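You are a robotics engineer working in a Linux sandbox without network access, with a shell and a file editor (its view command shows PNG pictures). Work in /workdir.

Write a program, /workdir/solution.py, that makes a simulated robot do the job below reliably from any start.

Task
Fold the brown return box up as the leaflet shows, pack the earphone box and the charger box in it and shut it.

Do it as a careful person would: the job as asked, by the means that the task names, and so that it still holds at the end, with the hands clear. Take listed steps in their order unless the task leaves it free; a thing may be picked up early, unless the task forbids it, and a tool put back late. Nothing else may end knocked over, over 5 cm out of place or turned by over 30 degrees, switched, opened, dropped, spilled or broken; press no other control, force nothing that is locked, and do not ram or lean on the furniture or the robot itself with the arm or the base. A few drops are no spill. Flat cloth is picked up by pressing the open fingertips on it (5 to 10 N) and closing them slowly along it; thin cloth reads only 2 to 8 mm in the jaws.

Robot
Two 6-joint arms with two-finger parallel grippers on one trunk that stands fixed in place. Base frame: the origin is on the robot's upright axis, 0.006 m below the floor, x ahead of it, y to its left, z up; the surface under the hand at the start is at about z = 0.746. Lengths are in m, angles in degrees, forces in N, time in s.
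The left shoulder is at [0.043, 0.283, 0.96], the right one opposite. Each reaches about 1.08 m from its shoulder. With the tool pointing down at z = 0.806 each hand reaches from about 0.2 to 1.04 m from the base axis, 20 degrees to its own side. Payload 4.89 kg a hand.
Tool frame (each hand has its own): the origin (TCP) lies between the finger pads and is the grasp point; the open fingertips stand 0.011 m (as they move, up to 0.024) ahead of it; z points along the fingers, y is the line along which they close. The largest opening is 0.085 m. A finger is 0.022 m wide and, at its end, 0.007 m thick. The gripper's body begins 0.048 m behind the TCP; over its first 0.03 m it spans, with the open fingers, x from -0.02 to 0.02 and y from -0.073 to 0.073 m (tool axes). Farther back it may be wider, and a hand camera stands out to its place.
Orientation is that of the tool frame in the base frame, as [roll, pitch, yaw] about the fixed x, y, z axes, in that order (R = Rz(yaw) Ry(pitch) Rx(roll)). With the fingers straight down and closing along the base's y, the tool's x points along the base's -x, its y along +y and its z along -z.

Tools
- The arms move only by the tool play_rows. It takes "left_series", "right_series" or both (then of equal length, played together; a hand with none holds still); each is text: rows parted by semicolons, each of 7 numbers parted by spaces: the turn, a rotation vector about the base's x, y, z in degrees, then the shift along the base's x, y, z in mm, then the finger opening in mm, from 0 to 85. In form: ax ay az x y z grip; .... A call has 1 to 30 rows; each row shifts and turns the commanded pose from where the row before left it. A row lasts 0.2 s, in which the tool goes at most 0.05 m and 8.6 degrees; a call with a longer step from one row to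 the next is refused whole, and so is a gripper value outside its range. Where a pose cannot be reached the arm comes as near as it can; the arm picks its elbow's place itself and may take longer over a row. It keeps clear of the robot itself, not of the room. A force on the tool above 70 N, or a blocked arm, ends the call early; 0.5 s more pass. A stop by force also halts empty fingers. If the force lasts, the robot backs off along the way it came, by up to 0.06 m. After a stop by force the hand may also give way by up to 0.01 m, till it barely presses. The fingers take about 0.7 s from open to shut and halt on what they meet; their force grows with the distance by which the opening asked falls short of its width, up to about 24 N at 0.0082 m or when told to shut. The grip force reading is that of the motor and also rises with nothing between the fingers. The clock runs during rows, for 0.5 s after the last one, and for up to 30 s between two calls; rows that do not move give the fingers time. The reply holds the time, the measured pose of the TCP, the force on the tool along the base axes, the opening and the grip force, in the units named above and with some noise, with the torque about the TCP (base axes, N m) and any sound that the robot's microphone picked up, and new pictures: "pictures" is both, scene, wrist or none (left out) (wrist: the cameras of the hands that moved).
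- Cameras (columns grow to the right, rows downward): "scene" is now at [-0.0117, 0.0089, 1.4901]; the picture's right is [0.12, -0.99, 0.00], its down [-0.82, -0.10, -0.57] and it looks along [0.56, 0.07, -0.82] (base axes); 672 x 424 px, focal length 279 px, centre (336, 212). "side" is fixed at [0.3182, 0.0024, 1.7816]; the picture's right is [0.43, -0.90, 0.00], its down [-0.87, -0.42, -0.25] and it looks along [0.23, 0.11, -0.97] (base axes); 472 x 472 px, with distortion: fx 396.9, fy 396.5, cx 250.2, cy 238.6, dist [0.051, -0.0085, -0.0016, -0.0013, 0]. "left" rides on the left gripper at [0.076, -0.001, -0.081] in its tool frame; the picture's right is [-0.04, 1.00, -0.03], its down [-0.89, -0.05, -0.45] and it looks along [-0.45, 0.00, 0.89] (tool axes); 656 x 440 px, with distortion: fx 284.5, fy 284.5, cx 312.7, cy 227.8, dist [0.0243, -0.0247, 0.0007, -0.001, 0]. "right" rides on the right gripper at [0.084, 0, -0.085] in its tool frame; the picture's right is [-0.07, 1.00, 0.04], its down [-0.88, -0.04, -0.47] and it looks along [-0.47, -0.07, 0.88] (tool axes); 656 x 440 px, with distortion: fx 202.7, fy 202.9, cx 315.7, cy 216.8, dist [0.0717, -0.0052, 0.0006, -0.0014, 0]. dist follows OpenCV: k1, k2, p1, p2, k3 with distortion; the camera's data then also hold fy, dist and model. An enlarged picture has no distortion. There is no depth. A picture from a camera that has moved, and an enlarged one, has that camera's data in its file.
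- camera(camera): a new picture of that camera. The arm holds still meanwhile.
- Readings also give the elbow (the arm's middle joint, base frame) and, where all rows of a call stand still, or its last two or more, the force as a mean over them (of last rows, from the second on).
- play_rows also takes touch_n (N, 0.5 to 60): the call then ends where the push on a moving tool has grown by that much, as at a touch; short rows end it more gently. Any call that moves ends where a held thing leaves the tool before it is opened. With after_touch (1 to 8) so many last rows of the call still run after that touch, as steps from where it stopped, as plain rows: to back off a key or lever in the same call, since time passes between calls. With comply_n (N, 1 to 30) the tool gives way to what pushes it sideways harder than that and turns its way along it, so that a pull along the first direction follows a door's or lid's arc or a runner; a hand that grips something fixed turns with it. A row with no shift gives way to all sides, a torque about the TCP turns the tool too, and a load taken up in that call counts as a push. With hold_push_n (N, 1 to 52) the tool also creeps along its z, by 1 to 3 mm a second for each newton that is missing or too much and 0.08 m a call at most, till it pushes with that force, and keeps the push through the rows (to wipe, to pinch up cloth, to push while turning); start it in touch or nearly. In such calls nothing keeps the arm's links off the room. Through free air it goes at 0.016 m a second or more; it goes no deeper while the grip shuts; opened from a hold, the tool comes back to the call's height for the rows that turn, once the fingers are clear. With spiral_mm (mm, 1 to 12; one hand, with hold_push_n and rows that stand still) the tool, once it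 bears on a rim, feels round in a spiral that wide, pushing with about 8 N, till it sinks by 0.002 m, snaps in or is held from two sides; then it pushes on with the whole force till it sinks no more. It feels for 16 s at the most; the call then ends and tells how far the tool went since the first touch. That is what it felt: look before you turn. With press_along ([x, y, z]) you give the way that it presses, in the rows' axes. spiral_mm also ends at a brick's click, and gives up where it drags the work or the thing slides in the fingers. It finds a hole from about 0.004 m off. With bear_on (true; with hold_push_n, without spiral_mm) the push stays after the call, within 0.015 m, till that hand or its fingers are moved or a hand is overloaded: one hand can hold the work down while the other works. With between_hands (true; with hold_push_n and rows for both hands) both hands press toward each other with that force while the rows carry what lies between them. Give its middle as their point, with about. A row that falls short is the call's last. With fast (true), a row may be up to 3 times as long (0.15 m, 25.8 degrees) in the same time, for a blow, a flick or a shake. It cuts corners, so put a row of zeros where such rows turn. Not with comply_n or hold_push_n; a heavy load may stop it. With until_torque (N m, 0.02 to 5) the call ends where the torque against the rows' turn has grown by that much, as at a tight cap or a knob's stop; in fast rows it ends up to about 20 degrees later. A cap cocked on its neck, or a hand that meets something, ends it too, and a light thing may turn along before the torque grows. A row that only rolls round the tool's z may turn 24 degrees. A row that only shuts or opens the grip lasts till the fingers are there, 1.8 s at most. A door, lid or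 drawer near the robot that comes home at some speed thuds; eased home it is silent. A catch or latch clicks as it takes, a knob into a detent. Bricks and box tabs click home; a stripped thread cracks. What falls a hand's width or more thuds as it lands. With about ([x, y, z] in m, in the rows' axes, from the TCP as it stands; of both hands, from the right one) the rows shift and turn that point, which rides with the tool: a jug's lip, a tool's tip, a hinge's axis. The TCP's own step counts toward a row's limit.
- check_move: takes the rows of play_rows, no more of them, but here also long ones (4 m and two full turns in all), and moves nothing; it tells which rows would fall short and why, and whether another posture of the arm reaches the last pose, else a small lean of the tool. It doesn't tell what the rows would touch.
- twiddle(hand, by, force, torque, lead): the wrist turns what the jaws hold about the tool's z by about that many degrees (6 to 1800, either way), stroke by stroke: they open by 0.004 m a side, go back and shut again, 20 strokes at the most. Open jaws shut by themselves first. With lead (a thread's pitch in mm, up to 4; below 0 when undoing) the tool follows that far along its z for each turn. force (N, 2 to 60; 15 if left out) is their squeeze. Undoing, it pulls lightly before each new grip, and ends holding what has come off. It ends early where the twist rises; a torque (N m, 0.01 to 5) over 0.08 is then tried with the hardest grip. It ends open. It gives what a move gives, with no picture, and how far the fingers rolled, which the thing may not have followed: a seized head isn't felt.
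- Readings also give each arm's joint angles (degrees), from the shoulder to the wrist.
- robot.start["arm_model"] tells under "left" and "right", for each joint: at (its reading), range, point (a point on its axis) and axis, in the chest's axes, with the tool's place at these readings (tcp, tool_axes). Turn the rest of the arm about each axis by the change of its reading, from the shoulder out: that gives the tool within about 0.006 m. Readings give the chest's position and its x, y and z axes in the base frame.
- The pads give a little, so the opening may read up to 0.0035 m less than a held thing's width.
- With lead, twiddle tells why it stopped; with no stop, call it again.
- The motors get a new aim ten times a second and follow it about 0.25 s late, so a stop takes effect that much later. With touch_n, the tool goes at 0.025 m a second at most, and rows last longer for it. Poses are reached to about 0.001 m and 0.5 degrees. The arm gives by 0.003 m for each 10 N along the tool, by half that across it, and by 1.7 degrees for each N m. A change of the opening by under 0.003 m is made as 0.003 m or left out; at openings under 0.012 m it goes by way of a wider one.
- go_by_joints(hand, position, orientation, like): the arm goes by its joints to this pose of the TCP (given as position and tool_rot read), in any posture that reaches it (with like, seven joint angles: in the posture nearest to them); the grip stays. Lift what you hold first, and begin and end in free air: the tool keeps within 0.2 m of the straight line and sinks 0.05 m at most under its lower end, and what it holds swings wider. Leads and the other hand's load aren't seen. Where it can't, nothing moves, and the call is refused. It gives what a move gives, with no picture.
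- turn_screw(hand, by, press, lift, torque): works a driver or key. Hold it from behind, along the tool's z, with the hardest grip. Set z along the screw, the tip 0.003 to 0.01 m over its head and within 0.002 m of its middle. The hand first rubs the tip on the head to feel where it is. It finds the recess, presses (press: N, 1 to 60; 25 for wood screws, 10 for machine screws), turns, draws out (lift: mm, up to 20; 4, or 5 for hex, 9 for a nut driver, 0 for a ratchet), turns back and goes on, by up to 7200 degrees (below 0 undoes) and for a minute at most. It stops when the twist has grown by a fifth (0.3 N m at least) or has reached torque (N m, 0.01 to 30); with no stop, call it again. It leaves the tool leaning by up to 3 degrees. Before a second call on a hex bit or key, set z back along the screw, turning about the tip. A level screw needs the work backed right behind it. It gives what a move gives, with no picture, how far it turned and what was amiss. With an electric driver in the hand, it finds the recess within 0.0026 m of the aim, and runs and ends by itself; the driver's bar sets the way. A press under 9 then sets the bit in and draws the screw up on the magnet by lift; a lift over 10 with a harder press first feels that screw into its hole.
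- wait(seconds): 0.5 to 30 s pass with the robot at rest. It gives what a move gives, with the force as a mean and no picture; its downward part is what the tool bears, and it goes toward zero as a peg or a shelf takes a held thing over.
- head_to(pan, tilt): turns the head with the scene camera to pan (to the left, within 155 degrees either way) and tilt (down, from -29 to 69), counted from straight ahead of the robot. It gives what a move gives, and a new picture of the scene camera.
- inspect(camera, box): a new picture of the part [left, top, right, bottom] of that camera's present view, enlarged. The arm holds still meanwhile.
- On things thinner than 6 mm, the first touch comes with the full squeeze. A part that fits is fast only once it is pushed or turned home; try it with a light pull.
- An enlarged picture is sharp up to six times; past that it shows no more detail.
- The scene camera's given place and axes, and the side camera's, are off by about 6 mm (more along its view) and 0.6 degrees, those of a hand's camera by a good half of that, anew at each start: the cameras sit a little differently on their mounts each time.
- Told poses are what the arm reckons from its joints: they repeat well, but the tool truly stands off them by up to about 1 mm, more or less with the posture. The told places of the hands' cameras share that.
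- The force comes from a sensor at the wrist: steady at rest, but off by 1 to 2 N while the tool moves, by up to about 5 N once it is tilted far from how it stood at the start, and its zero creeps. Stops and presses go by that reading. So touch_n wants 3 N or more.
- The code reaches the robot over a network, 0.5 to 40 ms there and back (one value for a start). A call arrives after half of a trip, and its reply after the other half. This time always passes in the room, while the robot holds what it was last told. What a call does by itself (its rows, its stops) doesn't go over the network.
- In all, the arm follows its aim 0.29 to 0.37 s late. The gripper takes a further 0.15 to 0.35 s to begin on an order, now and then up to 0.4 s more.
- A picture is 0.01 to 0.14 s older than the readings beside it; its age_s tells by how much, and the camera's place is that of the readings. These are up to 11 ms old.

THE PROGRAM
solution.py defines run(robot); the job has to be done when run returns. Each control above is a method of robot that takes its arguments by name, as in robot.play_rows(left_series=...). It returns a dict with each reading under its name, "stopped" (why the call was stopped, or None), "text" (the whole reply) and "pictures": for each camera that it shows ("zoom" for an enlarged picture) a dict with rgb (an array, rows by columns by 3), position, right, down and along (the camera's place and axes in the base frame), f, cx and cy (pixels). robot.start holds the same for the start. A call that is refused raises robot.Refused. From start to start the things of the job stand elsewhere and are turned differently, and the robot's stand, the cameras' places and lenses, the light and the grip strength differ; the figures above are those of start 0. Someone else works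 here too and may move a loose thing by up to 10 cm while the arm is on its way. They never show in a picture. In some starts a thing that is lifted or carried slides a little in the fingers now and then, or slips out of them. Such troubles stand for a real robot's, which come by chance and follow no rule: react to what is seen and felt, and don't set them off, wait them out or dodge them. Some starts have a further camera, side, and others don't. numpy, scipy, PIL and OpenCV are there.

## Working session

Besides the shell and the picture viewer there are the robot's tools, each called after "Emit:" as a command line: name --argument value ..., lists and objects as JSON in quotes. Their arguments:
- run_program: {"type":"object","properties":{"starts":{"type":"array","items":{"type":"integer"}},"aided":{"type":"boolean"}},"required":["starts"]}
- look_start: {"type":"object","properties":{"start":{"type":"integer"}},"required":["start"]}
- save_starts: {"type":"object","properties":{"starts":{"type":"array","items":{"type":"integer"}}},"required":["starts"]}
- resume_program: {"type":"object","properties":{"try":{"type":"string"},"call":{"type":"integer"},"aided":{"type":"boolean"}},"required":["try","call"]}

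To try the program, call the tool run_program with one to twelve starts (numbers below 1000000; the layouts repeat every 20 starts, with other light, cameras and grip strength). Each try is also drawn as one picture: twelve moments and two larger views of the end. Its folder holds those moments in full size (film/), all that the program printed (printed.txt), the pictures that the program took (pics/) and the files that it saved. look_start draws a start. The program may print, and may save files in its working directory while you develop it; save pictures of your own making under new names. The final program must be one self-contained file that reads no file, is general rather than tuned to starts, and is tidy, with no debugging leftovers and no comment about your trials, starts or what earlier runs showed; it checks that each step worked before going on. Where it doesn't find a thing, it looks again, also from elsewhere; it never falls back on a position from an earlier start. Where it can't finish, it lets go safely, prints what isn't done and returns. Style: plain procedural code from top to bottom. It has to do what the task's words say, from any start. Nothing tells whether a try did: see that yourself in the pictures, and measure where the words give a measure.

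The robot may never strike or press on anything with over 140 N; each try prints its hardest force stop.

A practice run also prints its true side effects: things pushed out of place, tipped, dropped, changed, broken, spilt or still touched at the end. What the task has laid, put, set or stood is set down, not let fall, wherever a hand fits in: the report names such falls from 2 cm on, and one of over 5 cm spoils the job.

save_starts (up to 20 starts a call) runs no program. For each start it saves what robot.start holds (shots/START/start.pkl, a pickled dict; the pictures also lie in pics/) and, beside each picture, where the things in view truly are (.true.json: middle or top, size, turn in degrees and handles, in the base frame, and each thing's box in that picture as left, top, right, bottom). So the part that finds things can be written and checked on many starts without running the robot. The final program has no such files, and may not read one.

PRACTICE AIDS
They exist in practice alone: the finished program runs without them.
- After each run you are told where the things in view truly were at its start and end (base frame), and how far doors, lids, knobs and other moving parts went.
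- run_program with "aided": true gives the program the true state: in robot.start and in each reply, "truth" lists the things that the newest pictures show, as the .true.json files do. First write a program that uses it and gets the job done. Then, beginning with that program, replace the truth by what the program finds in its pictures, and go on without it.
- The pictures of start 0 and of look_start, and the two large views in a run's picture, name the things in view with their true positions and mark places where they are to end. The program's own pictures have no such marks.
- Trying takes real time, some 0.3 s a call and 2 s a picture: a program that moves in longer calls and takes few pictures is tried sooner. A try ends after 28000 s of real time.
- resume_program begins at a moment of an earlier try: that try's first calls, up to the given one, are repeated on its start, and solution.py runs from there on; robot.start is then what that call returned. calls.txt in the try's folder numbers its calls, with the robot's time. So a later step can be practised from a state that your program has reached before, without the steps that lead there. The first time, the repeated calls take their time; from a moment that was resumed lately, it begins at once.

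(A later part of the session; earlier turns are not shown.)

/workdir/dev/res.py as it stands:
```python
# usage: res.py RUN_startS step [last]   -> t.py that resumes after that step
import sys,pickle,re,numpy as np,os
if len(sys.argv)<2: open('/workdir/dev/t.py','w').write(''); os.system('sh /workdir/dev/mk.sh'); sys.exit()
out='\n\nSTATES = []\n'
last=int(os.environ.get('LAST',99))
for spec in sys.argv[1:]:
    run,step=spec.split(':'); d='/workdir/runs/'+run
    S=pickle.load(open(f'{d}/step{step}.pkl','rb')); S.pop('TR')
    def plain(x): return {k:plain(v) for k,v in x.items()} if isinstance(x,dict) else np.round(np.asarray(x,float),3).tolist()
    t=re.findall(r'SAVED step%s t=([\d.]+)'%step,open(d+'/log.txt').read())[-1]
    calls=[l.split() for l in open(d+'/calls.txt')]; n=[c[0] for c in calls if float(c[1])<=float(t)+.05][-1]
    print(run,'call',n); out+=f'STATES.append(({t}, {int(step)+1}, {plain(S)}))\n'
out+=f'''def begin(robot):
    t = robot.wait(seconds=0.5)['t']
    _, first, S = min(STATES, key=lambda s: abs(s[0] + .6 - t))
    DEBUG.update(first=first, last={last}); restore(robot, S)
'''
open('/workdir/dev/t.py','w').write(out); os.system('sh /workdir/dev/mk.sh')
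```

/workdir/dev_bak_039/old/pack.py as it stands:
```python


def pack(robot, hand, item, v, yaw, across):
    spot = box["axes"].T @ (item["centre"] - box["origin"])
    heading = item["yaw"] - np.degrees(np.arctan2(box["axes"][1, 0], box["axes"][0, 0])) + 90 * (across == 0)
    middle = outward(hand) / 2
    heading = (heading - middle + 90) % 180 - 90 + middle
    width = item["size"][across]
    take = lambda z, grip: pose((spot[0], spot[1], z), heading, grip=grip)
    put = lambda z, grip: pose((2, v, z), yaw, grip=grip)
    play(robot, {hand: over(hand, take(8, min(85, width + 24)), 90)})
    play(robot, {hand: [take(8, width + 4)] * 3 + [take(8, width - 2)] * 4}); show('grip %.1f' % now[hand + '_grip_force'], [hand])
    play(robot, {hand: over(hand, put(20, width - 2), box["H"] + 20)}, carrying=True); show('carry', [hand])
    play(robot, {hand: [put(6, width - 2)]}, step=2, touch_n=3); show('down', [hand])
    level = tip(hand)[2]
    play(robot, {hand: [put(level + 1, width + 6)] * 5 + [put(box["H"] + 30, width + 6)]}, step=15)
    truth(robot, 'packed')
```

```bash
cd /workdir && python3 dev/res.py && cat dev/t.py && wc -l dev/*.py solution.py && cat dev/head.py dev/motion.py
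```

```text
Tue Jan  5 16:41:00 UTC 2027
    56 dev/begin.py
    20 dev/chroma.py
    41 dev/dbg.py
    18 dev/dims.py
    23 dev/e1.py
    16 dev/e2.py
   245 dev/find.py
   255 dev/fold.py
    19 dev/g.py
    36 dev/head.py
    71 dev/lib0.py
   176 dev/lid.py
   148 dev/motion.py
    15 dev/o1.py
    22 dev/o2.py
    18 dev/o3.py
    19 dev/o4.py
    10 dev/o5.py
    17 dev/off.py
    21 dev/ortho.py
    20 dev/ov.py
    69 dev/pack.py
    18 dev/res.py
   167 dev/see.py
    10 dev/sheet.py
     5 dev/sub.py
     0 dev/t.py
    15 dev/t_front.py
    14 dev/tops.py
  1193 solution.py
  2757 total
"""Folds the return box up, packs the earphone box and the charger box in it and shuts it.

Lengths are in mm and angles in degrees. Most places are given in the box's frame: its origin lies on
the table under the middle of the base panel, u points to the lid, v to the left and z up.
W, D and H are the box's width, depth and height from crease to crease.
"""
import re
from contextlib import suppress

import cv2
import numpy as np
from scipy.ndimage import distance_transform_edt, gaussian_filter1d, map_coordinates
from scipy.optimize import least_squares
from scipy.spatial.transform import Rotation

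HANDS = ("left", "right")
SIDE = {"left": 1, "right": -1}
OTHER = {"left": "right", "right": "left"}
OUTWARD = {"left": -90, "right": 90}  # the yaw that turns a hand's camera away from the other hand
UP = np.array([0.0, 0.0, 1.0])
DOWN = [0, 0, -1]
FINGERS_DOWN = np.diag([-1.0, 1.0, -1.0])
FINGERTIP = np.array([(a * x, b * y, z) for x, y, z in ((11, 6, 0), (7, 13, -7)) for a in (-1, 1) for b in (-1, 1)])
MOUNT_SPREAD = np.array([6, 6, 10, 0.6, 0.6, 0.6])
CARD = 2.6

now = {}    # the newest readings
aim = {}    # each hand's commanded pose: place of the TCP, rotation, opening
white = {}  # each camera's colour of the bare table
mount = {}  # each camera's error of place and axes
box = {}    # the return box: place, yaw, size and the angle of each crease
items = {}  # the two small boxes: place, yaw and size


class Trouble(Exception):
    """A step has not worked."""


# ---------------------------------------------------------------- moving the hands

def turn(axis, degrees):
    return Rotation.from_rotvec(np.multiply(axis, degrees, dtype=float), degrees=True).as_matrix()


def cos(degrees):
    return np.cos(np.radians(degrees))


def sin(degrees):
    return np.sin(np.radians(degrees))


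def to_base(points, state=box):
    return np.asarray(points, float) @ turn(UP, -state["yaw"]) + (state["x"], state["y"], state["z"])


def to_box(points, state=box):
    return (points - to_base((0, 0, 0), state)) @ turn(UP, state["yaw"])


def note(reply):
    heard = " ".join(re.findall(r"heard:.*", reply.get("text", "")))
    now.update(reply, clicks=now.get("clicks", 0) + heard.count("click"))
    now.update(reply.get("pictures") or {})
    return reply


def measured(hand):
    rotation = Rotation.from_euler("xyz", now[hand + "_tool_rot"], degrees=True).as_matrix()
    return np.array(now[hand + "_position"]) * 1000, rotation


def sync(*hands):
    for hand in hands:
        aim[hand] = measured(hand) + (aim[hand][2],)


def tip_ahead(grip):
    """How far the fingertips stand ahead of the TCP at an opening."""
    return 24 - 57.5 * (0.995 - np.sqrt(1 - ((grip / 2 - 5.7) / 57.5) ** 2))


def tip(hand):
    place, rotation = measured(hand)
    return to_box(place + rotation[:, 2] * tip_ahead(aim[hand][2]))


def force(hand):
    return np.array(now[hand + "_force"]) @ turn(UP, box["yaw"])


def pose(point, yaw=0, lean=(0, 0), grip=0):
    """The hand with its fingertips at a point, its wrist leaning by so many degrees toward u and v."""
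    rotation = turn(UP, box["yaw"]) @ turn((-lean[1], lean[0], 0), 1) @ turn(UP, yaw) @ FINGERS_DOWN
    return to_base(point) - rotation[:, 2] * tip_ahead(grip), rotation, grip


def touching(point, normal, yaw, lean, gap=0):
    """The shut hand with its nearest corner a gap away from a plane."""
    corners = FINGERTIP @ pose(point, yaw, lean)[1].T @ turn(UP, box["yaw"])
    return pose(np.add(point, np.multiply(normal, gap - min(corners @ normal))), yaw, lean)


def shifted(start, shift):
    return start[0] + turn(UP, box["yaw"]) @ shift, start[1], start[2]


def at_height(start, height):
    return shifted(start, UP * (height - to_box(start[0] + start[1][:, 2] * tip_ahead(start[2]))[2]))


def between(a, b, share):
    swing = Rotation.from_matrix(b[1] @ a[1].T).as_rotvec(degrees=True)
    return a[0] + (b[0] - a[0]) * share, turn(swing, share) @ a[1], a[2] + (b[2] - a[2]) * share


def over(hand, goal, height=90):
    """A path up, across and down to a goal."""
    sync(hand)
    return [at_height(aim[hand], max(height, tip(hand)[2])), at_height(goal, height), goal]


def rows_to(last, goal, step, swing):
    """Even steps from one pose of each hand to the next."""
    count = 1 + int(max(max(np.linalg.norm(goal[hand][0] - last[hand][0]) / step,
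                            np.degrees(Rotation.from_matrix(goal[hand][1] @ last[hand][1].T).magnitude()) / swing)
                        for hand in goal))
    return [{hand: between(last[hand], goal[hand], (k + 1) / count) for hand in goal} for k in range(count)]


def row_text(last, goal):
    swing = Rotation.from_matrix(goal[1] @ last[1].T).as_rotvec(degrees=True)
    return " ".join("%.3f" % x for x in (*swing, *(goal[0] - last[0]), np.clip(goal[2], 0, 85)))


def play(robot, paths, step=35, swing=7, loaded=False, carrying=False, **options):
    """Lead hands through lists of poses. Returns whether a touch, or the loss of what is carried, ended the move.

    A loaded hand goes on from its commanded pose, so that it keeps its press; a free one from where it is."""
    if not loaded:
        sync(*paths)
    goals = [{hand: path[min(i, len(path) - 1)] for hand, path in paths.items()} for i in range(max(map(len, paths.values())))]
    rows = [row for last, goal in zip([aim] + goals, goals) for row in rows_to(last, goal, step, swing)]
    while rows:
        catch_up = rows_to(aim, rows[0], 48, 8.55)[:-1]
        batch = (catch_up + rows)[:30]
        series = {hand + "_series": "; ".join(row_text(a[hand], b[hand]) for a, b in zip([aim] + batch, batch)) for hand in paths}
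        reply = note(robot.play_rows(**series, **options))
        aim.update(batch[-1])
        short = re.search(r"out of reach.*?row (\d+)", reply["text"])
        lost = re.search(r"row (\d+).*left the tool", reply["stopped"] or "")
        if short or reply["stopped"]:
            sync(*paths)
        if reply["stopped"] and (carrying if lost else "touch_n" in options):
            return True
        if reply["stopped"] and not lost:
            raise Trouble("a hand has run into something")
        done = int((short or lost).group(1)) if short or lost else len(batch)
        if short and any(np.linalg.norm(batch[done - 1][hand][0] - aim[hand][0]) > 20 for hand in paths):
            raise Trouble("a place is out of reach")
        rows = rows[max(1, done - len(catch_up)):]
    return False


def dwell(robot, hand, seconds):
    play(robot, {hand: [aim[hand]] * int(seconds * 5)}, loaded=True)


def touch_down(robot, hand, goal, start=26):
    """Lower a hand from above a goal until it touches something; returns whether it did."""
    play(robot, {hand: over(hand, shifted(goal, UP * start), 110)})
    return play(robot, {hand: [goal]}, step=2, touch_n=3.5)


def stand_back(robot, hands=HANDS):
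    """Let go, and take hands high up and out of the scene camera's view of the work."""
    for hand in hands:
        if aim[hand][2] < now[hand + "_grip_width"] * 1000 - 1.5:
            sync(hand)
            play(robot, {hand: [aim[hand][:2] + (now[hand + "_grip_width"] * 1000 + 25,)] * 5})
    for hand in hands:
        rest = np.array([400, 400 * SIDE[hand], box["z"] + 280]), FINGERS_DOWN, aim[hand][2]
        if np.linalg.norm(measured(hand)[0] - rest[0]) > 20:
            play(robot, {hand: over(hand, rest, 220)}, step=45)
```

```bash
cd /workdir && cat dev/fold.py
```

```text
# ---------------------------------------------------------------- folding the tray

def press(robot, hand, point, lean, push):
    """Pin the box with shut fingertips; the push stays until that hand is moved again."""
    if not touch_down(robot, hand, pose(point - 3 * UP, OUTWARD[hand], lean), 36) or tip(hand)[2] > point[2] + 13:
        raise Trouble("the box is not under the fingertips")
    back = (aim[hand][0] - (0.07 * push, 0, 0),) + aim[hand][1:]  # a pressing arm bends forward
    play(robot, {hand: [aim[hand]] + [back] * 5}, step=0.7, hold_push_n=push, bear_on=True, press_along=DOWN)


def hold(robot, hand, u, v):
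    """Pin the box at a place, with the other hand out of the way, and see where it has come to lie."""
    stand_back(robot, [OTHER[hand]])
    press(robot, hand, (u, v, 0), (0, 26 * SIDE[hand]), 30)
    view = locate(robot)
    if force(hand)[2] < 15 or np.linalg.norm(tip(hand)[:2] - (u, v)) > 10:
        raise Trouble("the box has moved away")
    return view


def follow(holder):
    """The pinned box goes along with the fingertips that pin it."""
    shift = measured(holder)[0] - now["hands then"][holder]
    now["hands then"][holder] += shift
    box.update(x=box["x"] + shift[0], y=box["y"] + shift[1])


def beside(hand, hinge, out, reach, z, lean=(0, 0)):
    """The shut hand, flat side first, at a reach out from a crease."""
    return pose((*np.add(hinge, np.multiply(out, reach)), z), OUTWARD[hand] if out[0] else 0, lean)


def lift_edge(robot, hand, hinge, out, length, squeeze=13, angle=64):
    """Raise a flat panel: bear on its cut edge toward the crease and lead it up round an arc."""
    place = lambda radius, z: beside(hand, hinge, out, radius + 6, z)
    touch_down(robot, hand, place(length + 7, -4), 30)
    floor = max(tip(hand)[2] - 0.9, -1.7)
    if floor > 1:
        raise Trouble("something lies in the fingers' way")
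    play(robot, {hand: [place(length + 7, floor)] * 2})
    radius = length - 3.5
    for _ in range(4):
        play(robot, {hand: [place(radius, floor)] * 3}, step=3, loaded=True)
        missing = squeeze - force(hand)[:2] @ out
        if missing < 1.5:
            break
        radius -= min(3, missing / 3.2)
    show('squeeze %.1f floor %.1f' % (radius - length, floor), [hand])  #DBG
    play(robot, {hand: [place(radius * cos(a), floor + radius * sin(a)) for a in np.linspace(0, angle, 24)]}, loaded=True)
    show('arc', [hand])  #DBG
    raised = np.linalg.norm(force(hand)) > 4
    play(robot, {hand: [place(radius * cos(angle), length + 12)]}, step=5, loaded=True)
    follow(OTHER[hand])
    if not raised:
        raise Trouble("the edge has slipped off the fingertip")


def crease(robot, hand, hinge, out, length, angle, lean=20):
    """Get behind a raised panel and bend it far over, since it springs back by about half."""
    place = lambda reach, z: beside(hand, hinge, out, reach, z, np.multiply(out, lean))
    radius = length - 12

    def behind(a):
        off = CARD / 2 + 6 * abs(sin(a + lean))
        return place(radius * cos(a) + off * sin(a), CARD / 2 + radius * sin(a) - off * cos(a))

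    low = 2 + 6 * sin(lean)  # so that the edge meets the finger's smooth back
    play(robot, {hand: over(hand, place(length + 18, low), max(tip(hand)[2], length + 12))}, step=25)
    play(robot, {hand: [place(length - 3, low)] + [behind(a) for a in np.linspace(30, angle, 16)]}, step=8)
    dwell(robot, hand, 9)
    play(robot, {hand: [behind(a) for a in np.linspace(angle, 60, 10)] + [place(length + 10, length + 10)]}, step=10, loaded=True)


def fold_panel(robot, hand, name, hinge, out, length, angle, rest, lean=20):
    """Fold one free panel up while the other hand pins the box, and see that it stays near its rest angle."""
    try:
        if box.get(name, 0) < 20:
            lift_edge(robot, hand, hinge, out, length)
        crease(robot, hand, hinge, out, length, angle, lean)
    finally:
        read_crease(review(robot, [rest, {name: 35}, {name: 0}]), name)
    if box[name] < rest[name] - 22:
        raise Trouble(f"the {name} does not stay up")


def fold_sides(robot):
    W, H = box["W"], box["H"]
    room = lambda hand, u: min(35, gap_to_items(to_base((u, SIDE[hand] * (W / 2 + H + 20), 0)))) - abs(u) / 20
    while any(box.get(hand + " side", 0) < 66 for hand in HANDS):
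        make_room(robot)
        spots = [(hand, u) for hand in HANDS if box.get(hand + " side", 0) < 66 for u in range(-45, 46, 15)]
        hand, u = max(spots, key=lambda spot: room(*spot))
        s = SIDE[hand]
        hold(robot, OTHER[hand], u, -s * (W / 2 - 60))
        rest = {hand + " side": 88, hand + " front ear": -38, hand + " back ear": -38}
        fold_panel(robot, hand, hand + " side", (u, s * W / 2), (0, s), H, 169, rest)


def sweep_ear(robot, hand, end):
    s = SIDE[hand]
    hinge = np.array([end * (box["D"] / 2 - 3.3), s * (box["W"] / 2 + 2)])

    def behind(a, z=27, clear=0):
        off = CARD / 2 + 11 * abs(cos(a)) + 6 * abs(sin(a)) + clear
        spot = hinge + 42 * np.array([end * cos(a), -s * sin(a)]) + off * np.array([end * sin(a), s * cos(a)])
        return pose((*spot, z), OUTWARD[hand], (0, 12 * s))

    play(robot, {hand: over(hand, behind(-70, clear=4), 85)})
    play(robot, {hand: [behind(a) for a in range(-70, 161, 10)] + [behind(160)] * 6}, step=10)
    play(robot, {hand: [behind(145), behind(130), behind(115), behind(115, z=85)]}, step=10)


def fold_ears(robot):
    W, H = box["W"], box["H"]
    for hand, s in SIDE.items():
        ears = {f"{hand} back ear": 1, f"{hand} front ear": -1}
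        if all(box[name] > 65 for name in ears) and box[hand + " side"] > 78:
            continue
        hold(robot, OTHER[hand], 0, -s * (W / 2 - 60))
        for name, end in ears.items():
            if box[name] <= 65:
                sweep_ear(robot, hand, end)
                box[name] = 85
        nudge = lambda v: pose((0, s * (W / 2 + v), H - 12), 0, (0, 20 * s))
        play(robot, {hand: over(hand, nudge(32), 85)})
        play(robot, {hand: [nudge(7), nudge(7), nudge(22)]}, step=5)
        view = review(robot)
        if min([read_crease(view, name, (-40, 0, 40)) for name in ears]) <= 65:
            raise Trouble(f"an ear of the {hand} side still stands out")


def at_front(hand, depth, z, lean, grip=0):
    """The hand with its inner fingertip at a depth behind the front crease, leaning toward the robot."""
    middle = (depth - grip / 2 * cos(lean) - box["D"] / 2, 30 * SIDE[hand], z - grip / 2 * sin(lean))
    return pose(middle, OUTWARD[hand], (-lean, 0), grip)


def bend_front(robot, hand):
    """Stand the front wall up by its raised inner wall; then, from farther out, bend the inner wall over."""
    H = box["H"]

    def swing(first, last, count=14):
        return [at_front(hand, -(H + r) * cos(a) - 7, (H + r) * sin(a), 30) for r, a in np.linspace(first, last, count)]

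    play(robot, {hand: over(hand, at_front(hand, -2 * H - 22, 3, 15), max(tip(hand)[2], H + 25))}, step=25)
    truth(robot, 'lifted')  #DBG
    play(robot, {hand: [at_front(hand, -2 * H - 8, 3, 18), at_front(hand, -H - 28, 6, 30)]}, step=6)
    show('under', [hand]); truth(robot)  #DBG
    play(robot, {hand: swing((18, 8), (13, 95))}, step=12, loaded=True)
    show('pass 1', [hand]); truth(robot)  #DBG
    play(robot, {hand: swing((13, 95), (13, 35), 7) + swing((31, 35), (31, 92))}, step=12)
    show('pass 2', [hand]); truth(robot)  #DBG
    for _ in range(3):  # the inner wall may catch on the ears until its creases have softened
        for point in (7, H + 29, 30), (16, H + 19, 22), (20, H + 9, 18), (23, H + 1, 14), (25, H - 7, 10), (26, H - 16, 5):
            play(robot, {hand: [at_front(hand, *point)] * 3}, step=5, swing=4, loaded=True)
            show('bent', [hand]); truth(robot)  #DBG
            resistance = np.linalg.norm(force(hand))
            if resistance > 13:
                break
        else:
            break
    away = [(26, H + 8, 12), (25, H + 20, 20), (0, H + 40, 30), (-60, H + 45, 40)]
    play(robot, {hand: [at_front(hand, *point) for point in away]}, step=12, loaded=True)
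    truth(robot, 'released')  #DBG
    if resistance < 2.5:
        raise Trouble("the inner wall has slipped off the fingertip")


def roll_front(robot, hand):
    """With one open finger stand the front wall up, and with the other roll the inner wall down inside it."""
    H = box["H"]

    def straddle(depth, z):
        return at_front(hand, depth + 85 * cos(46), z + 85 * sin(46), 46, 85)

    def jaws(a):
        radius = np.interp(a, (140, 155), (H - 15, H - 6))
        depth = 4.5 + radius * sin(a) - CARD / 2 * cos(a)
        z = H + 4.5 + radius * cos(a) + CARD / 2 * sin(a)
        lean = np.interp(a, (50, 65, 90, 130, 160), (48, 43, 30, 15, 0))
        return at_front(hand, depth, max(z, 14), lean, (depth + 1.5) / cos(lean))

    play(robot, {hand: over(hand, straddle(-100, 80), 110) + [straddle(-100, 80)] * 3}, step=25)
    upright = [straddle((9 - H) * cos(a) - 1, (H - 9) * sin(a)) for a in range(40, 91, 5)]
    play(robot, {hand: [straddle(-45, 22)] + upright}, step=10)
    show('upright'); truth(robot)  #DBG
    play(robot, {hand: [between(aim[hand], jaws(50), k) for k in (0.2, 0.4, 0.6, 0.8, 1, 1, 1)]}, loaded=True)
    stages = (50, 80, 100, 120, 140, 155, 175)
    for first, last in zip(stages, stages[1:]):
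        play(robot, {hand: [jaws(a) for a in range(first + 5, last + 1, 5)] + [jaws(last)] * 3}, step=6, loaded=True)
    show('rolled'); truth(robot)  #DBG


def lock_front(robot, hand):
    """Guide the inner wall between the jaws while the other hand presses its tabs into their slots."""
    D, H = box["D"], box["H"]
    other = OTHER[hand]
    s = SIDE[other]
    top = lambda z: pose((8.5 - D / 2, s * (box["W"] / 2 - 40), z), OUTWARD[other], (0, 26 * s))
    gap = lambda grip: at_front(hand, 3.2 + grip / 2, 14, 0, grip)
    clicks = now["clicks"]
    play(robot, {hand: [gap(0)] * 4}, loaded=True)
    if now[hand + "_grip_width"] < 0.016:
        play(robot, {other: over(other, top(H + 20), H + 40)})
        play(robot, {other: [top(H)]}, step=2, touch_n=4)
        for push in (28, 34, 40):
            if now["clicks"] < clicks + 2:
                play(robot, {other: [aim[other]] * 5}, hold_push_n=push, press_along=DOWN, bear_on=True)
            for grip in (14, 10.7, 0, 14):
                if now["clicks"] < clicks + 2:
                    play(robot, {hand: [gap(grip)] * 4}, loaded=True)
                    print('  lock', push, grip, end='')  #DBG
    if now["clicks"] > clicks:
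        play(robot, {hand: [gap(22)] * 2}, loaded=True)
        play(robot, {other: [aim[other]] * 6}, hold_push_n=38, press_along=DOWN, loaded=True)
        play(robot, {hand: [gap(30)] * 3 + [shifted(gap(30), UP * (H + 20))], other: [top(H + 40)]})
    else:
        play(robot, {other: [top(H + 50)]})
        play(robot, {hand: [gap(85)] * 4 + [at_front(hand, 40, H + 35, 30, 85), at_front(hand, -40, H + 80, 46, 85)]}, step=10)


def review_front(robot):
    shapes = ((90, 90, 90), (48, 40, 35), (46, 4, 66), (32, 4, 50), (18, 2, 65), (8, 0, 48), (0, 0, 28), (0, 0, 0))
    review(robot, [dict(zip(("front wall", "wall top", "inner wall"), angles)) for angles in shapes])


def fold_front(robot):
    D, H = box["D"], box["H"]
    make_room(robot)
    hold(robot, "right", D / 2 - 22, 18)
    try:
        if box.get("inner wall", 0) < 15:
            lift_edge(robot, "left", (-D / 2 - H - 6.5, 0), (-1, 0), span("inner wall"), 14, 66)
        bend_front(robot, "left")
    finally:
        review_front(robot)
    if box["front wall"] < 30:
        raise Trouble("the front wall does not stay up")


def fold_inner_wall(robot):
    if box["front wall"] < 30:
        fold_front(robot)
    clicks = now["clicks"]
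    make_room(robot)
    hold(robot, "right", box["D"] / 2 - 22, 18)
    try:
        roll_front(robot, "left")
        lock_front(robot, "left")
    finally:
        review_front(robot)
    if now["clicks"] == clicks or box["front wall"] < 75:
        raise Trouble("the inner wall's tabs do not hold")
```

```bash
cd /workdir && cat dev/lid.py dev/pack.py
```

```text
# ---------------------------------------------------------------- folding the back wall and the lid

def hold_lid(robot, hand):
    """Pin the lid flat, which tips the tray up by as much as the back crease is bent."""
    box.update({"base": box["base"] + box["back wall"], "back wall": 0})
    hold(robot, hand, box["D"] / 2 + box["H"] + 75, 25 * SIDE[hand])


def on_tray(reach, height, tilt):
    """A point of the tray, at a reach from the back crease, when the tray is tipped about that crease."""
    return np.array([box["D"] / 2 - reach * cos(tilt) + height * sin(tilt), 0, CARD / 2 + reach * sin(tilt) + height * cos(tilt)])


def fold_back(robot):
    """Fold the back crease square by tipping the tray up on it, and set the tray down again."""
    D, H = box["D"], box["H"]

    def front(tilt, gap):
        lean = np.interp(tilt, (30, 90), (25, 5))
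        return pose(on_tray(D + CARD / 2 + gap, 14, tilt) - (6 * cos(lean), 0, 6 * sin(lean)), OUTWARD["right"], (-lean, 0))

    def top(tilt):
        return pose(on_tray(D - 3.2, H + CARD / 2, tilt) + (6 * min(1, tilt / 30), -30, 3), OUTWARD["right"], (0, -15))

    hold_lid(robot, "left")
    play(robot, {"right": over("right", front(0, 12)) + [front(0, 4)]})
    play(robot, {"right": [front(0, -3)] * 3}, step=2)
    play(robot, {"right": [front(tilt, -3) for tilt in range(0, 91, 3)] + [front(90, -3)] * 3}, step=12, loaded=True)
    show('tipped'); truth(robot)  #DBG
    play(robot, {"right": [front(tilt, -3) for tilt in range(90, 44, -3)] + [front(45, 25)]}, step=12, loaded=True)
    stand_back(robot, ["right"])
    if read_crease(locate(robot, [{"base": 40}, {"base": 0}]), "base") < 20:
        raise Trouble("the back crease has not folded")
    play(robot, {"right": over("right", top(62), 190)})
    play(robot, {"right": [top(tilt) for tilt in (*range(60, -1, -4), 0, 0, 0, 0, 3, 6, 9, 12, 16, 20)]}, step=12)
    truth(robot, 'lowered')  #DBG
    play(robot, {"left": [at_height(aim["left"], 45)]}, step=5)
    review(robot, [{"back wall": 5}, {"back wall": 25}])


def fold_lid(robot):
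    W, D, H = box["W"], box["D"], box["H"]
    for hand, s in SIDE.items():
        if box.get(hand + " wing", 0) < 73:
            hold_lid(robot, OTHER[hand])
            hinge = (D / 2 + H + 0.6 * (D - 10), s * (W / 2 - 4.4))
            fold_panel(robot, hand, hand + " wing", hinge, (0, s), span("wing"), 180, {hand + " wing": 95})
    hold_lid(robot, "left")
    fold_panel(robot, "right", "flap", (1.5 * D + H - 10, -40), (1, 0), span("flap"), 108, {"flap": 56}, 0)


# ---------------------------------------------------------------- shutting the lid

def on_cover(hand, angles, along, v, lean, gap=0):
    """The shut hand on the outside of the last of back wall, lid and flap whose angles are given."""
    angles = np.cumsum(angles)
    lengths = np.append([box["H"], box["D"] - 10][:len(angles) - 1], along)
    point = (box["D"] / 2 + lengths @ cos(angles), v * SIDE[hand], CARD / 2 + lengths @ sin(angles))
    normal = (sin(angles[-1]), 0, -cos(angles[-1]))
    return touching(point, normal, OUTWARD[hand], (lean[0], lean[1] * SIDE[hand]), CARD / 2 + gap)


def about_back_crease(start, angle):
    hinge = to_base((box["D"] / 2, 0, CARD / 2))
    swing = turn(turn(UP, box["yaw"])[:, 1], -angle)
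    return hinge + swing @ (start[0] - hinge), swing @ start[1], start[2]


def peg(back, lid, gap=0):
    """The right hand reaching in from its side behind the lid, near the lid's far edge."""
    lean = np.interp(back + lid, (75, 125), (50, 22))
    knuckle = (27 * cos(lean) + 6) * max(0, cos(back + lid))
    return on_cover("right", (back, lid), box["D"] - 28 - 17 * sin(min(90, back + lid)), box["W"] / 2 - 25, (0, lean), gap + knuckle)


def lift_lid(robot):
    """Lift the lying lid by its left wing and get the right hand under it."""
    W, D, H = box["W"], box["D"], box["H"]

    def wing(grip):
        rotation = pose((0, 0, 0), 0, (0, -6))[1] @ turn((0, 1, 0), 18)
        return to_base((D / 2 + H + 0.6 * (D - 10), W / 2 - 6.5, 24)) - rotation[:, 2] * tip_ahead(grip), rotation, grip

    back = box["back wall"]
    play(robot, {"left": over("left", about_back_crease(wing(36), back), 150) + [about_back_crease(wing(0), back)] * 6})
    play(robot, {"left": [about_back_crease(wing(0), a) for a in np.linspace(back, 36, 10)]}, step=12)
    show('lifted', ['left']); truth(robot)  #DBG
    if now["left_grip_width"] < 0.001:
        raise Trouble("the lid's wing is not between the fingers")
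    play(robot, {"right": over("right", shifted(peg(24, 0), (0, -60, 0)), 170) + [peg(24, 0), peg(34, 0)]})
    free = about_back_crease(wing(30), 36)
    play(robot, {"left": [free] * 5 + [(free[0] - 45 * free[1][:, 2],) + free[1:]]})
    locate(robot, [{"back wall": 33}])


def raise_lid(robot):
    """Pin the front wall with the left hand and sweep the lid up over the box with the right."""
    if box["back wall"] < 36:
        lift_lid(robot)
    else:
        behind = [shifted(peg(box["back wall"] + a, box["lid"]), -7 * UP) for a in (-9, 0, 4)]
        play(robot, {"right": over("right", behind[0], 240) + behind})
        box["back wall"] += 9
    press(robot, "left", (7 - box["D"] / 2, 30, box["H"]), (-45, 0), 20)
    truth(robot, 'pinned')  #DBG
    first, last = (box["back wall"], box["lid"]), (92, max(box["lid"], lid_angle(34)))
    upright = (90, box["lid"])
    play(robot, {"right": [peg(*angles) for angles in (*np.linspace(first, upright, 12), *np.linspace(upright, last, 12))]}, step=15)
    show('lid'); truth(robot)  #DBG


def lid_angle(height):
    """The lid's angle at which the flap's edge hangs at a height over the front wall."""
    return np.degrees(np.arccos((span("flap") + CARD / 2 + height) / (box["D"] - 10)))


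def tuck_flap(robot):
    """Bend the flap in behind the front wall with the left hand and press the lid home with the right."""
    H = box["H"]
    flap = lambda height, bend, lean, gap=0: on_cover("left", (90, lid_angle(height), bend), span("flap") - 16, 20, (-lean, 8), gap)
    rear = lambda z, gap: on_cover("right", (90,), z, -20, (0, 26), gap)
    top = lambda height, gap=0: peg(92, lid_angle(height), gap)
    on_wall = lambda depth, height: pose((depth - box["D"] / 2, 20, H + height), OUTWARD["left"], (-40, 5))
    rest = min(box["flap"], 58)
    sync("left")
    play(robot, {"left": [shifted(aim["left"], (-8, 0, 12)), shifted(aim["left"], (-55, 0, 18)), shifted(flap(14, rest, 15), (-45, 0, 20))]})
    play(robot, {"right": [top(25), top(14), top(14)]}, step=8)
    truth(robot, 'ready')  #DBG
    play(robot, {"left": [flap(14, rest, 15, 25)] + [flap(14, bend, 15) for bend in np.linspace(rest, 64, 4)]}, step=8)
    truth(robot, 'took')  #DBG
    play(robot, {"right": [top(14, 25), rear(H + 50, 25), rear(H - 22, 25)]})
    play(robot, {"right": [rear(H - 22, 0)]}, step=5)
    truth(robot, 'stop')  #DBG
    play(robot, {"left": [flap(13, 80, 25), flap(12, 95, 32), flap(10, 112, 35)]}, step=3, swing=3, loaded=True)
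    show('flap'); truth(robot)  #DBG
    play(robot, {"left": [flap(2, 112, 35), flap(-5, 112, 35), on_wall(8, 8)]}, step=3, loaded=True)
    play(robot, {"left": [aim["left"]] * 5}, loaded=True, hold_push_n=14, bear_on=True, press_along=DOWN)
    show('in'); truth(robot)  #DBG
    play(robot, {"right": [rear(H - 22, 10), rear(H + 40, 10), top(-10, 30)]})
    play(robot, {"right": [top(-18)]}, step=5)
    show('over'); truth(robot)  #DBG
    play(robot, {"left": [on_wall(5, 11), on_wall(-8, 14), on_wall(-50, 45)]}, step=8)
    truth(robot, 'on lid')  #DBG
    play(robot, {"right": [peg(92, 83), peg(90, 87)] + [peg(90, 90, -1)] * 6}, step=3, loaded=True)
    show('down', ['right']); truth(robot)  #DBG
    play(robot, {"right": [peg(90, 90, 60)]}, step=8)


def review_lid(robot):
    """See how back wall, lid and flap stand, which takes a look from the side as well."""
    cover = lambda *angles: dict(zip(("back wall", "lid", "flap"), angles))
    shapes = [cover(88, 91, 88), cover(86, 79, 95), cover(85, 60, 50), cover(68, 50, 50), cover(50, 50, 30), cover(50, 35, 58),
              cover(46, 15, 58), cover(42, 1, 58), cover(25, 1, 58), cover(10, 1, 58)]
    front = review(robot, shapes)
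    side = from_above(robot, "left", to_base((40, 230, 0)), box["yaw"] + OUTWARD["left"])
    if box["back wall"] > 80:
        read_shape(side, shapes[:3])
    if box["lid"] < 70:
        read_crease(side, "flap", range(10, 71, 10))
    support, state = refine([front, side], box, carton, brownness, {"x": 5, "y": 5, "yaw": 2, "back wall": 8, "lid": 8, "flap": 8})
    box.update(state)
    print('  side %.2f' % support, end=' '); check_box(side)  #DBG
    stand_back(robot)


def shut_lid(robot):
    make_room(robot)
    try:
        raise_lid(robot)
        tuck_flap(robot)
    finally:
        review_lid(robot)
    if box["back wall"] + box["lid"] < 173:
        raise Trouble("the lid does not stay shut")


# ---------------------------------------------------------------- packing

def is_packed(item):
    """Whether a small box lies inside, clear of where the lid's wings and flap come down."""
    u, v, _ = to_box(label(item)[0]).T
    return abs(v).max() < box["W"] / 2 - 10.5 and u.min() > 19 - box["D"] / 2 and u.max() < box["D"] / 2 - 14


def set_down(robot, hand, goal, grip):
    """Lower what is held until it stands; returns whether it came as low as it should."""
    play(robot, {hand: [shifted(goal, -4 * UP)]}, step=3, touch_n=3, carrying=True)
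    show('down', [hand])  #DBG
    if (measured(hand)[0] - goal[0])[2] > 12:
        return False
    loose = shifted(aim[hand], UP)[:2] + (grip + 9,)
    play(robot, {hand: [loose] * 5 + [at_height(loose, box["H"] + 30)]}, step=15)
    return True


def pack(robot, name):
    """The earphone box goes in on the left, held by its ends; the charger box on the right, held by its sides."""
    W, H = box["W"], box["H"]
    spare = W - sum(item["width"] for item in items.values())
    margin = np.clip((spare - 27) / 2, 14.5, 22)
    review(robot)
    item = find_item(robot, name)
    hand = "left" if to_box(to_base((0, 0, 0), item))[1] > 0 else "right"
    if name == "earphone box":
        across, turned, yaw, v = "length", 0, OUTWARD[hand], W / 2 - margin - item["width"] / 2
    else:
        across, turned, yaw, v = "width", 90, 0, spare - margin - min(20, margin + 1) + item["width"] / 2 - W / 2

    def take(z, grip):
        u, v, floor = to_box(to_base((0, 0, 0), item))
        heading = (item["yaw"] + turned - box["yaw"] - yaw * 0.6 + 90) % 180 - 90 + yaw * 0.6
        return pose((u, v, floor + z), heading, grip=min(grip, 85))

    play(robot, {hand: over(hand, take(H + 40, 85), H + 40)})
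    item = find_item(robot, name)
    inside = abs(to_box(to_base((0, 0, 0), item))[:2]).max() < W / 2
    if touch_down(robot, hand, take(6, item[across] + (8 if inside else 22)), 60 if inside else 22):
        raise Trouble(f"the fingers do not get round the {name}")
    play(robot, {hand: [take(6, item[across] + 4)] * 3})
    for grip in item[across] - np.array([2, 5.1]):
        play(robot, {hand: [take(6, grip)] * 4})
        show('grip %.1f: %.1f N' % (grip, now[hand + '_grip_force']), [hand])  #DBG
        if now[hand + "_grip_force"] > 3:
            break
    else:
        play(robot, {hand: [take(6, item[across] + 8)] * 4})
        raise Trouble(f"the {name} is not between the fingers")
    start, goal = take(6, grip), pose((4, v, CARD + 6), yaw, grip=grip)
    away = np.linalg.norm((goal[0] - start[0])[:2])
    near = between(start, goal, max(0, 1 - (W / 2 + 90) / away) * (abs(tip(hand)[0]) < box["D"] / 2 + H))
    path = [at_height(start, 22), at_height(near, 22), at_height(near, H + 24), at_height(goal, H + 24)]
    if play(robot, {hand: path}, step=20, carrying=True):
        raise Trouble(f"the {name} has slipped out of the fingers")
    if not set_down(robot, hand, goal, grip):
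        play(robot, {hand: path[::-1]}, step=20, carrying=True)
        set_down(robot, hand, start, grip)
        raise Trouble(f"the {name} does not go down into the box")
    x, y, z = to_base((4, v, CARD))
    item.update(x=x, y=y, z=z)
    review(robot)
    if not is_packed(find_item(robot, name)):
        raise Trouble(f"the {name} does not lie well inside")
    items[name]["packed"] = True
```

```bash
cd /workdir && cat dev/begin.py dev/dbg.py
```

```text
# ---------------------------------------------------------------- the job

def begin(robot):
    for state in (now, aim, box, items):
        state.clear()
    note(robot.start)
    for hand in HANDS:
        aim[hand] = measured(hand) + (min(85, now[hand + "_grip_width"] * 1000),)
    for camera in ("scene",) + HANDS:
        pixels = now[camera]["rgb"].reshape(-1, 3)
        white[camera] = np.median(pixels[pixels.min(1) >= np.percentile(pixels.min(1), 70)], axis=0)
        mount[camera] = np.zeros(6)
    ahead = dict(x=560, y=0, z=746, yaw=0)
    box.update(ahead, W=175, D=147, H=54)
    box.update({"base": 0, "back wall": 0, "lid": 0, "ear over H": 7, "inner wall over H": -2.6, "wing over H": -9, "flap over H": -9.4})
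    items["earphone box"] = dict(ahead, width=55, length=63, height=18, packed=False)
    items["charger box"] = dict(ahead, width=46, length=78, height=18, packed=False)


STEPS = [("find the return box", survey),
         ("fold the sides up", fold_sides),
         ("fold the ears in", fold_ears),
         ("fold the front wall up", fold_front),
         ("fold the inner wall down and lock it", fold_inner_wall),
         ("fold the back wall", fold_back),
         ("fold the lid's wings and flap", fold_lid),
         ("pack the earphone box", lambda robot: pack(robot, "earphone box")),
         ("pack the charger box", lambda robot: pack(robot, "charger box")),
         ("shut the lid", shut_lid)]


def attempt(robot, step, tries=4):
    """Try a step until it has worked; returns the last trouble if it never does."""
    for _ in range(tries):
        try:
            step(robot)
            return None
        except (Trouble, robot.Refused) as error:
            trouble = str(error)
            print('TROUBLE', trouble); truth(robot)  #DBG
            with suppress(Trouble, robot.Refused):
                stand_back(robot)
    return trouble


def run(robot):
    begin(robot)
    for i, (_, step) in enumerate(STEPS):
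        if i < DEBUG.get('first', 0) or i > DEBUG.get('last', 99): continue  #DBG
        trouble = attempt(robot, step)
        truth(robot, 'END', True); save('step%d' % i)  #DBG
        if trouble:
            print(f"Stopped, because {trouble}. Not done: " + "; ".join(name for name, _ in STEPS[i:]) + ".")
            return


# ---- debugging only
import builtins, pickle
np.set_printoptions(suppress=True, precision=1, linewidth=200)
DEBUG = {}; TR = {}
def print(*a, end='\n'):
    with open('log.txt', 'a') as f: builtins.print(*a, file=f, end=end)
def r1(d): return ' '.join('%s=%.1f' % (k, v) for k, v in d.items() if np.isscalar(v))
def show(tag, hs=HANDS):
    print(tag, 't=%.0f' % now['t'], *[f"| {h[0]} {tip(h)} err {to_box(measured(h)[0]) - to_box(aim[h][0])} F {force(h)} w {now[h+'_grip_width']*1000:.1f}" for h in hs])
def describe(T):
    off = '%s %.0f %d ' % (to_box(np.array(T['']['centre']) * 1000 - (0, 0, 1.3)), (T['']['yaw'] + 90 - box['yaw'] + 180) % 360 - 180, T['']['tilt']) if '' in T else ''
    return off + ' '.join(sorted('%s=%.0f' % (''.join(w[0] for w in k.split()), t['now']) for k, t in T.items() if 'now' in t and abs(t['now'] - DEBUG.get('a' + k, 0)) > 1.5 and not DEBUG.update({'a' + k: t['now']})))
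def truth(robot, tag='', full=False):
    if not DEBUG.get('aided'): return
    if full:
        for k in [k for k in DEBUG if k.startswith('a') and k != 'aided']: del DEBUG[k]
    note(robot.camera(camera='side' if 'side' in now else 'scene')); print('  T', tag, describe(DEBUG['T']))
def check_box(view):
    T = DEBUG.get('T', {})
    print('=> T', describe(T), '| est', ' '.join('%s=%.0f' % (''.join(w[0] for w in k.split()), v) for k, v in box.items() if k.endswith(('side', 'wing', 'wall', 'lid', 'flap')) and v))
def check_item(name):
    t, s = DEBUG.get('T', {}).get(name), items[name]
    print('=> err', np.round([s['x'] - t['centre'][0] * 1000, s['y'] - t['centre'][1] * 1000, (s['yaw'] - t['yaw'] + 90) % 180 - 90, s['width'] - t['size'][0] * 1000, s['length'] - t['size'][1] * 1000], 1) if t else r1(s))
_note = note
def note(r):
    if 'truth' in r:
        DEBUG['aided'] = True
        if r.get('pictures'): DEBUG['T'] = {t['name'].replace('brown return box', '').strip(): t for t in r['truth']}; TR.update(DEBUG['T'])
    if r.get('stopped') and 'as was asked' not in r['stopped']: print('   STOPPED t=%.0f' % r['t'], r['stopped'][:200])
    for l in r.get('text', '').split('\n'):
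        if 'out of reach' in l or 'heard' in l: print('   TEXT t=%.0f' % r['t'], l[:200])
    return _note(r)
def save(tag):
    pickle.dump(dict(box=box, items=items, white=white, mount=mount, grips={h: aim[h][2] for h in HANDS}, TR=TR), open(tag + '.pkl', 'wb')); print('SAVED', tag, 't=%.1f' % now['t'])
def restore(robot, S):
    note(robot.start if 'left_position' in robot.start else robot.wait(seconds=0.5)); look(robot, 'scene'); look(robot, 'side')
    box.update(S['box']); items.update(S['items'])
    for k in S['white']: white[k] = np.array(S['white'][k]); mount[k] = np.array(S['mount'][k])
    for h in HANDS: aim[h] = measured(h) + (S['grips'][h],)
```

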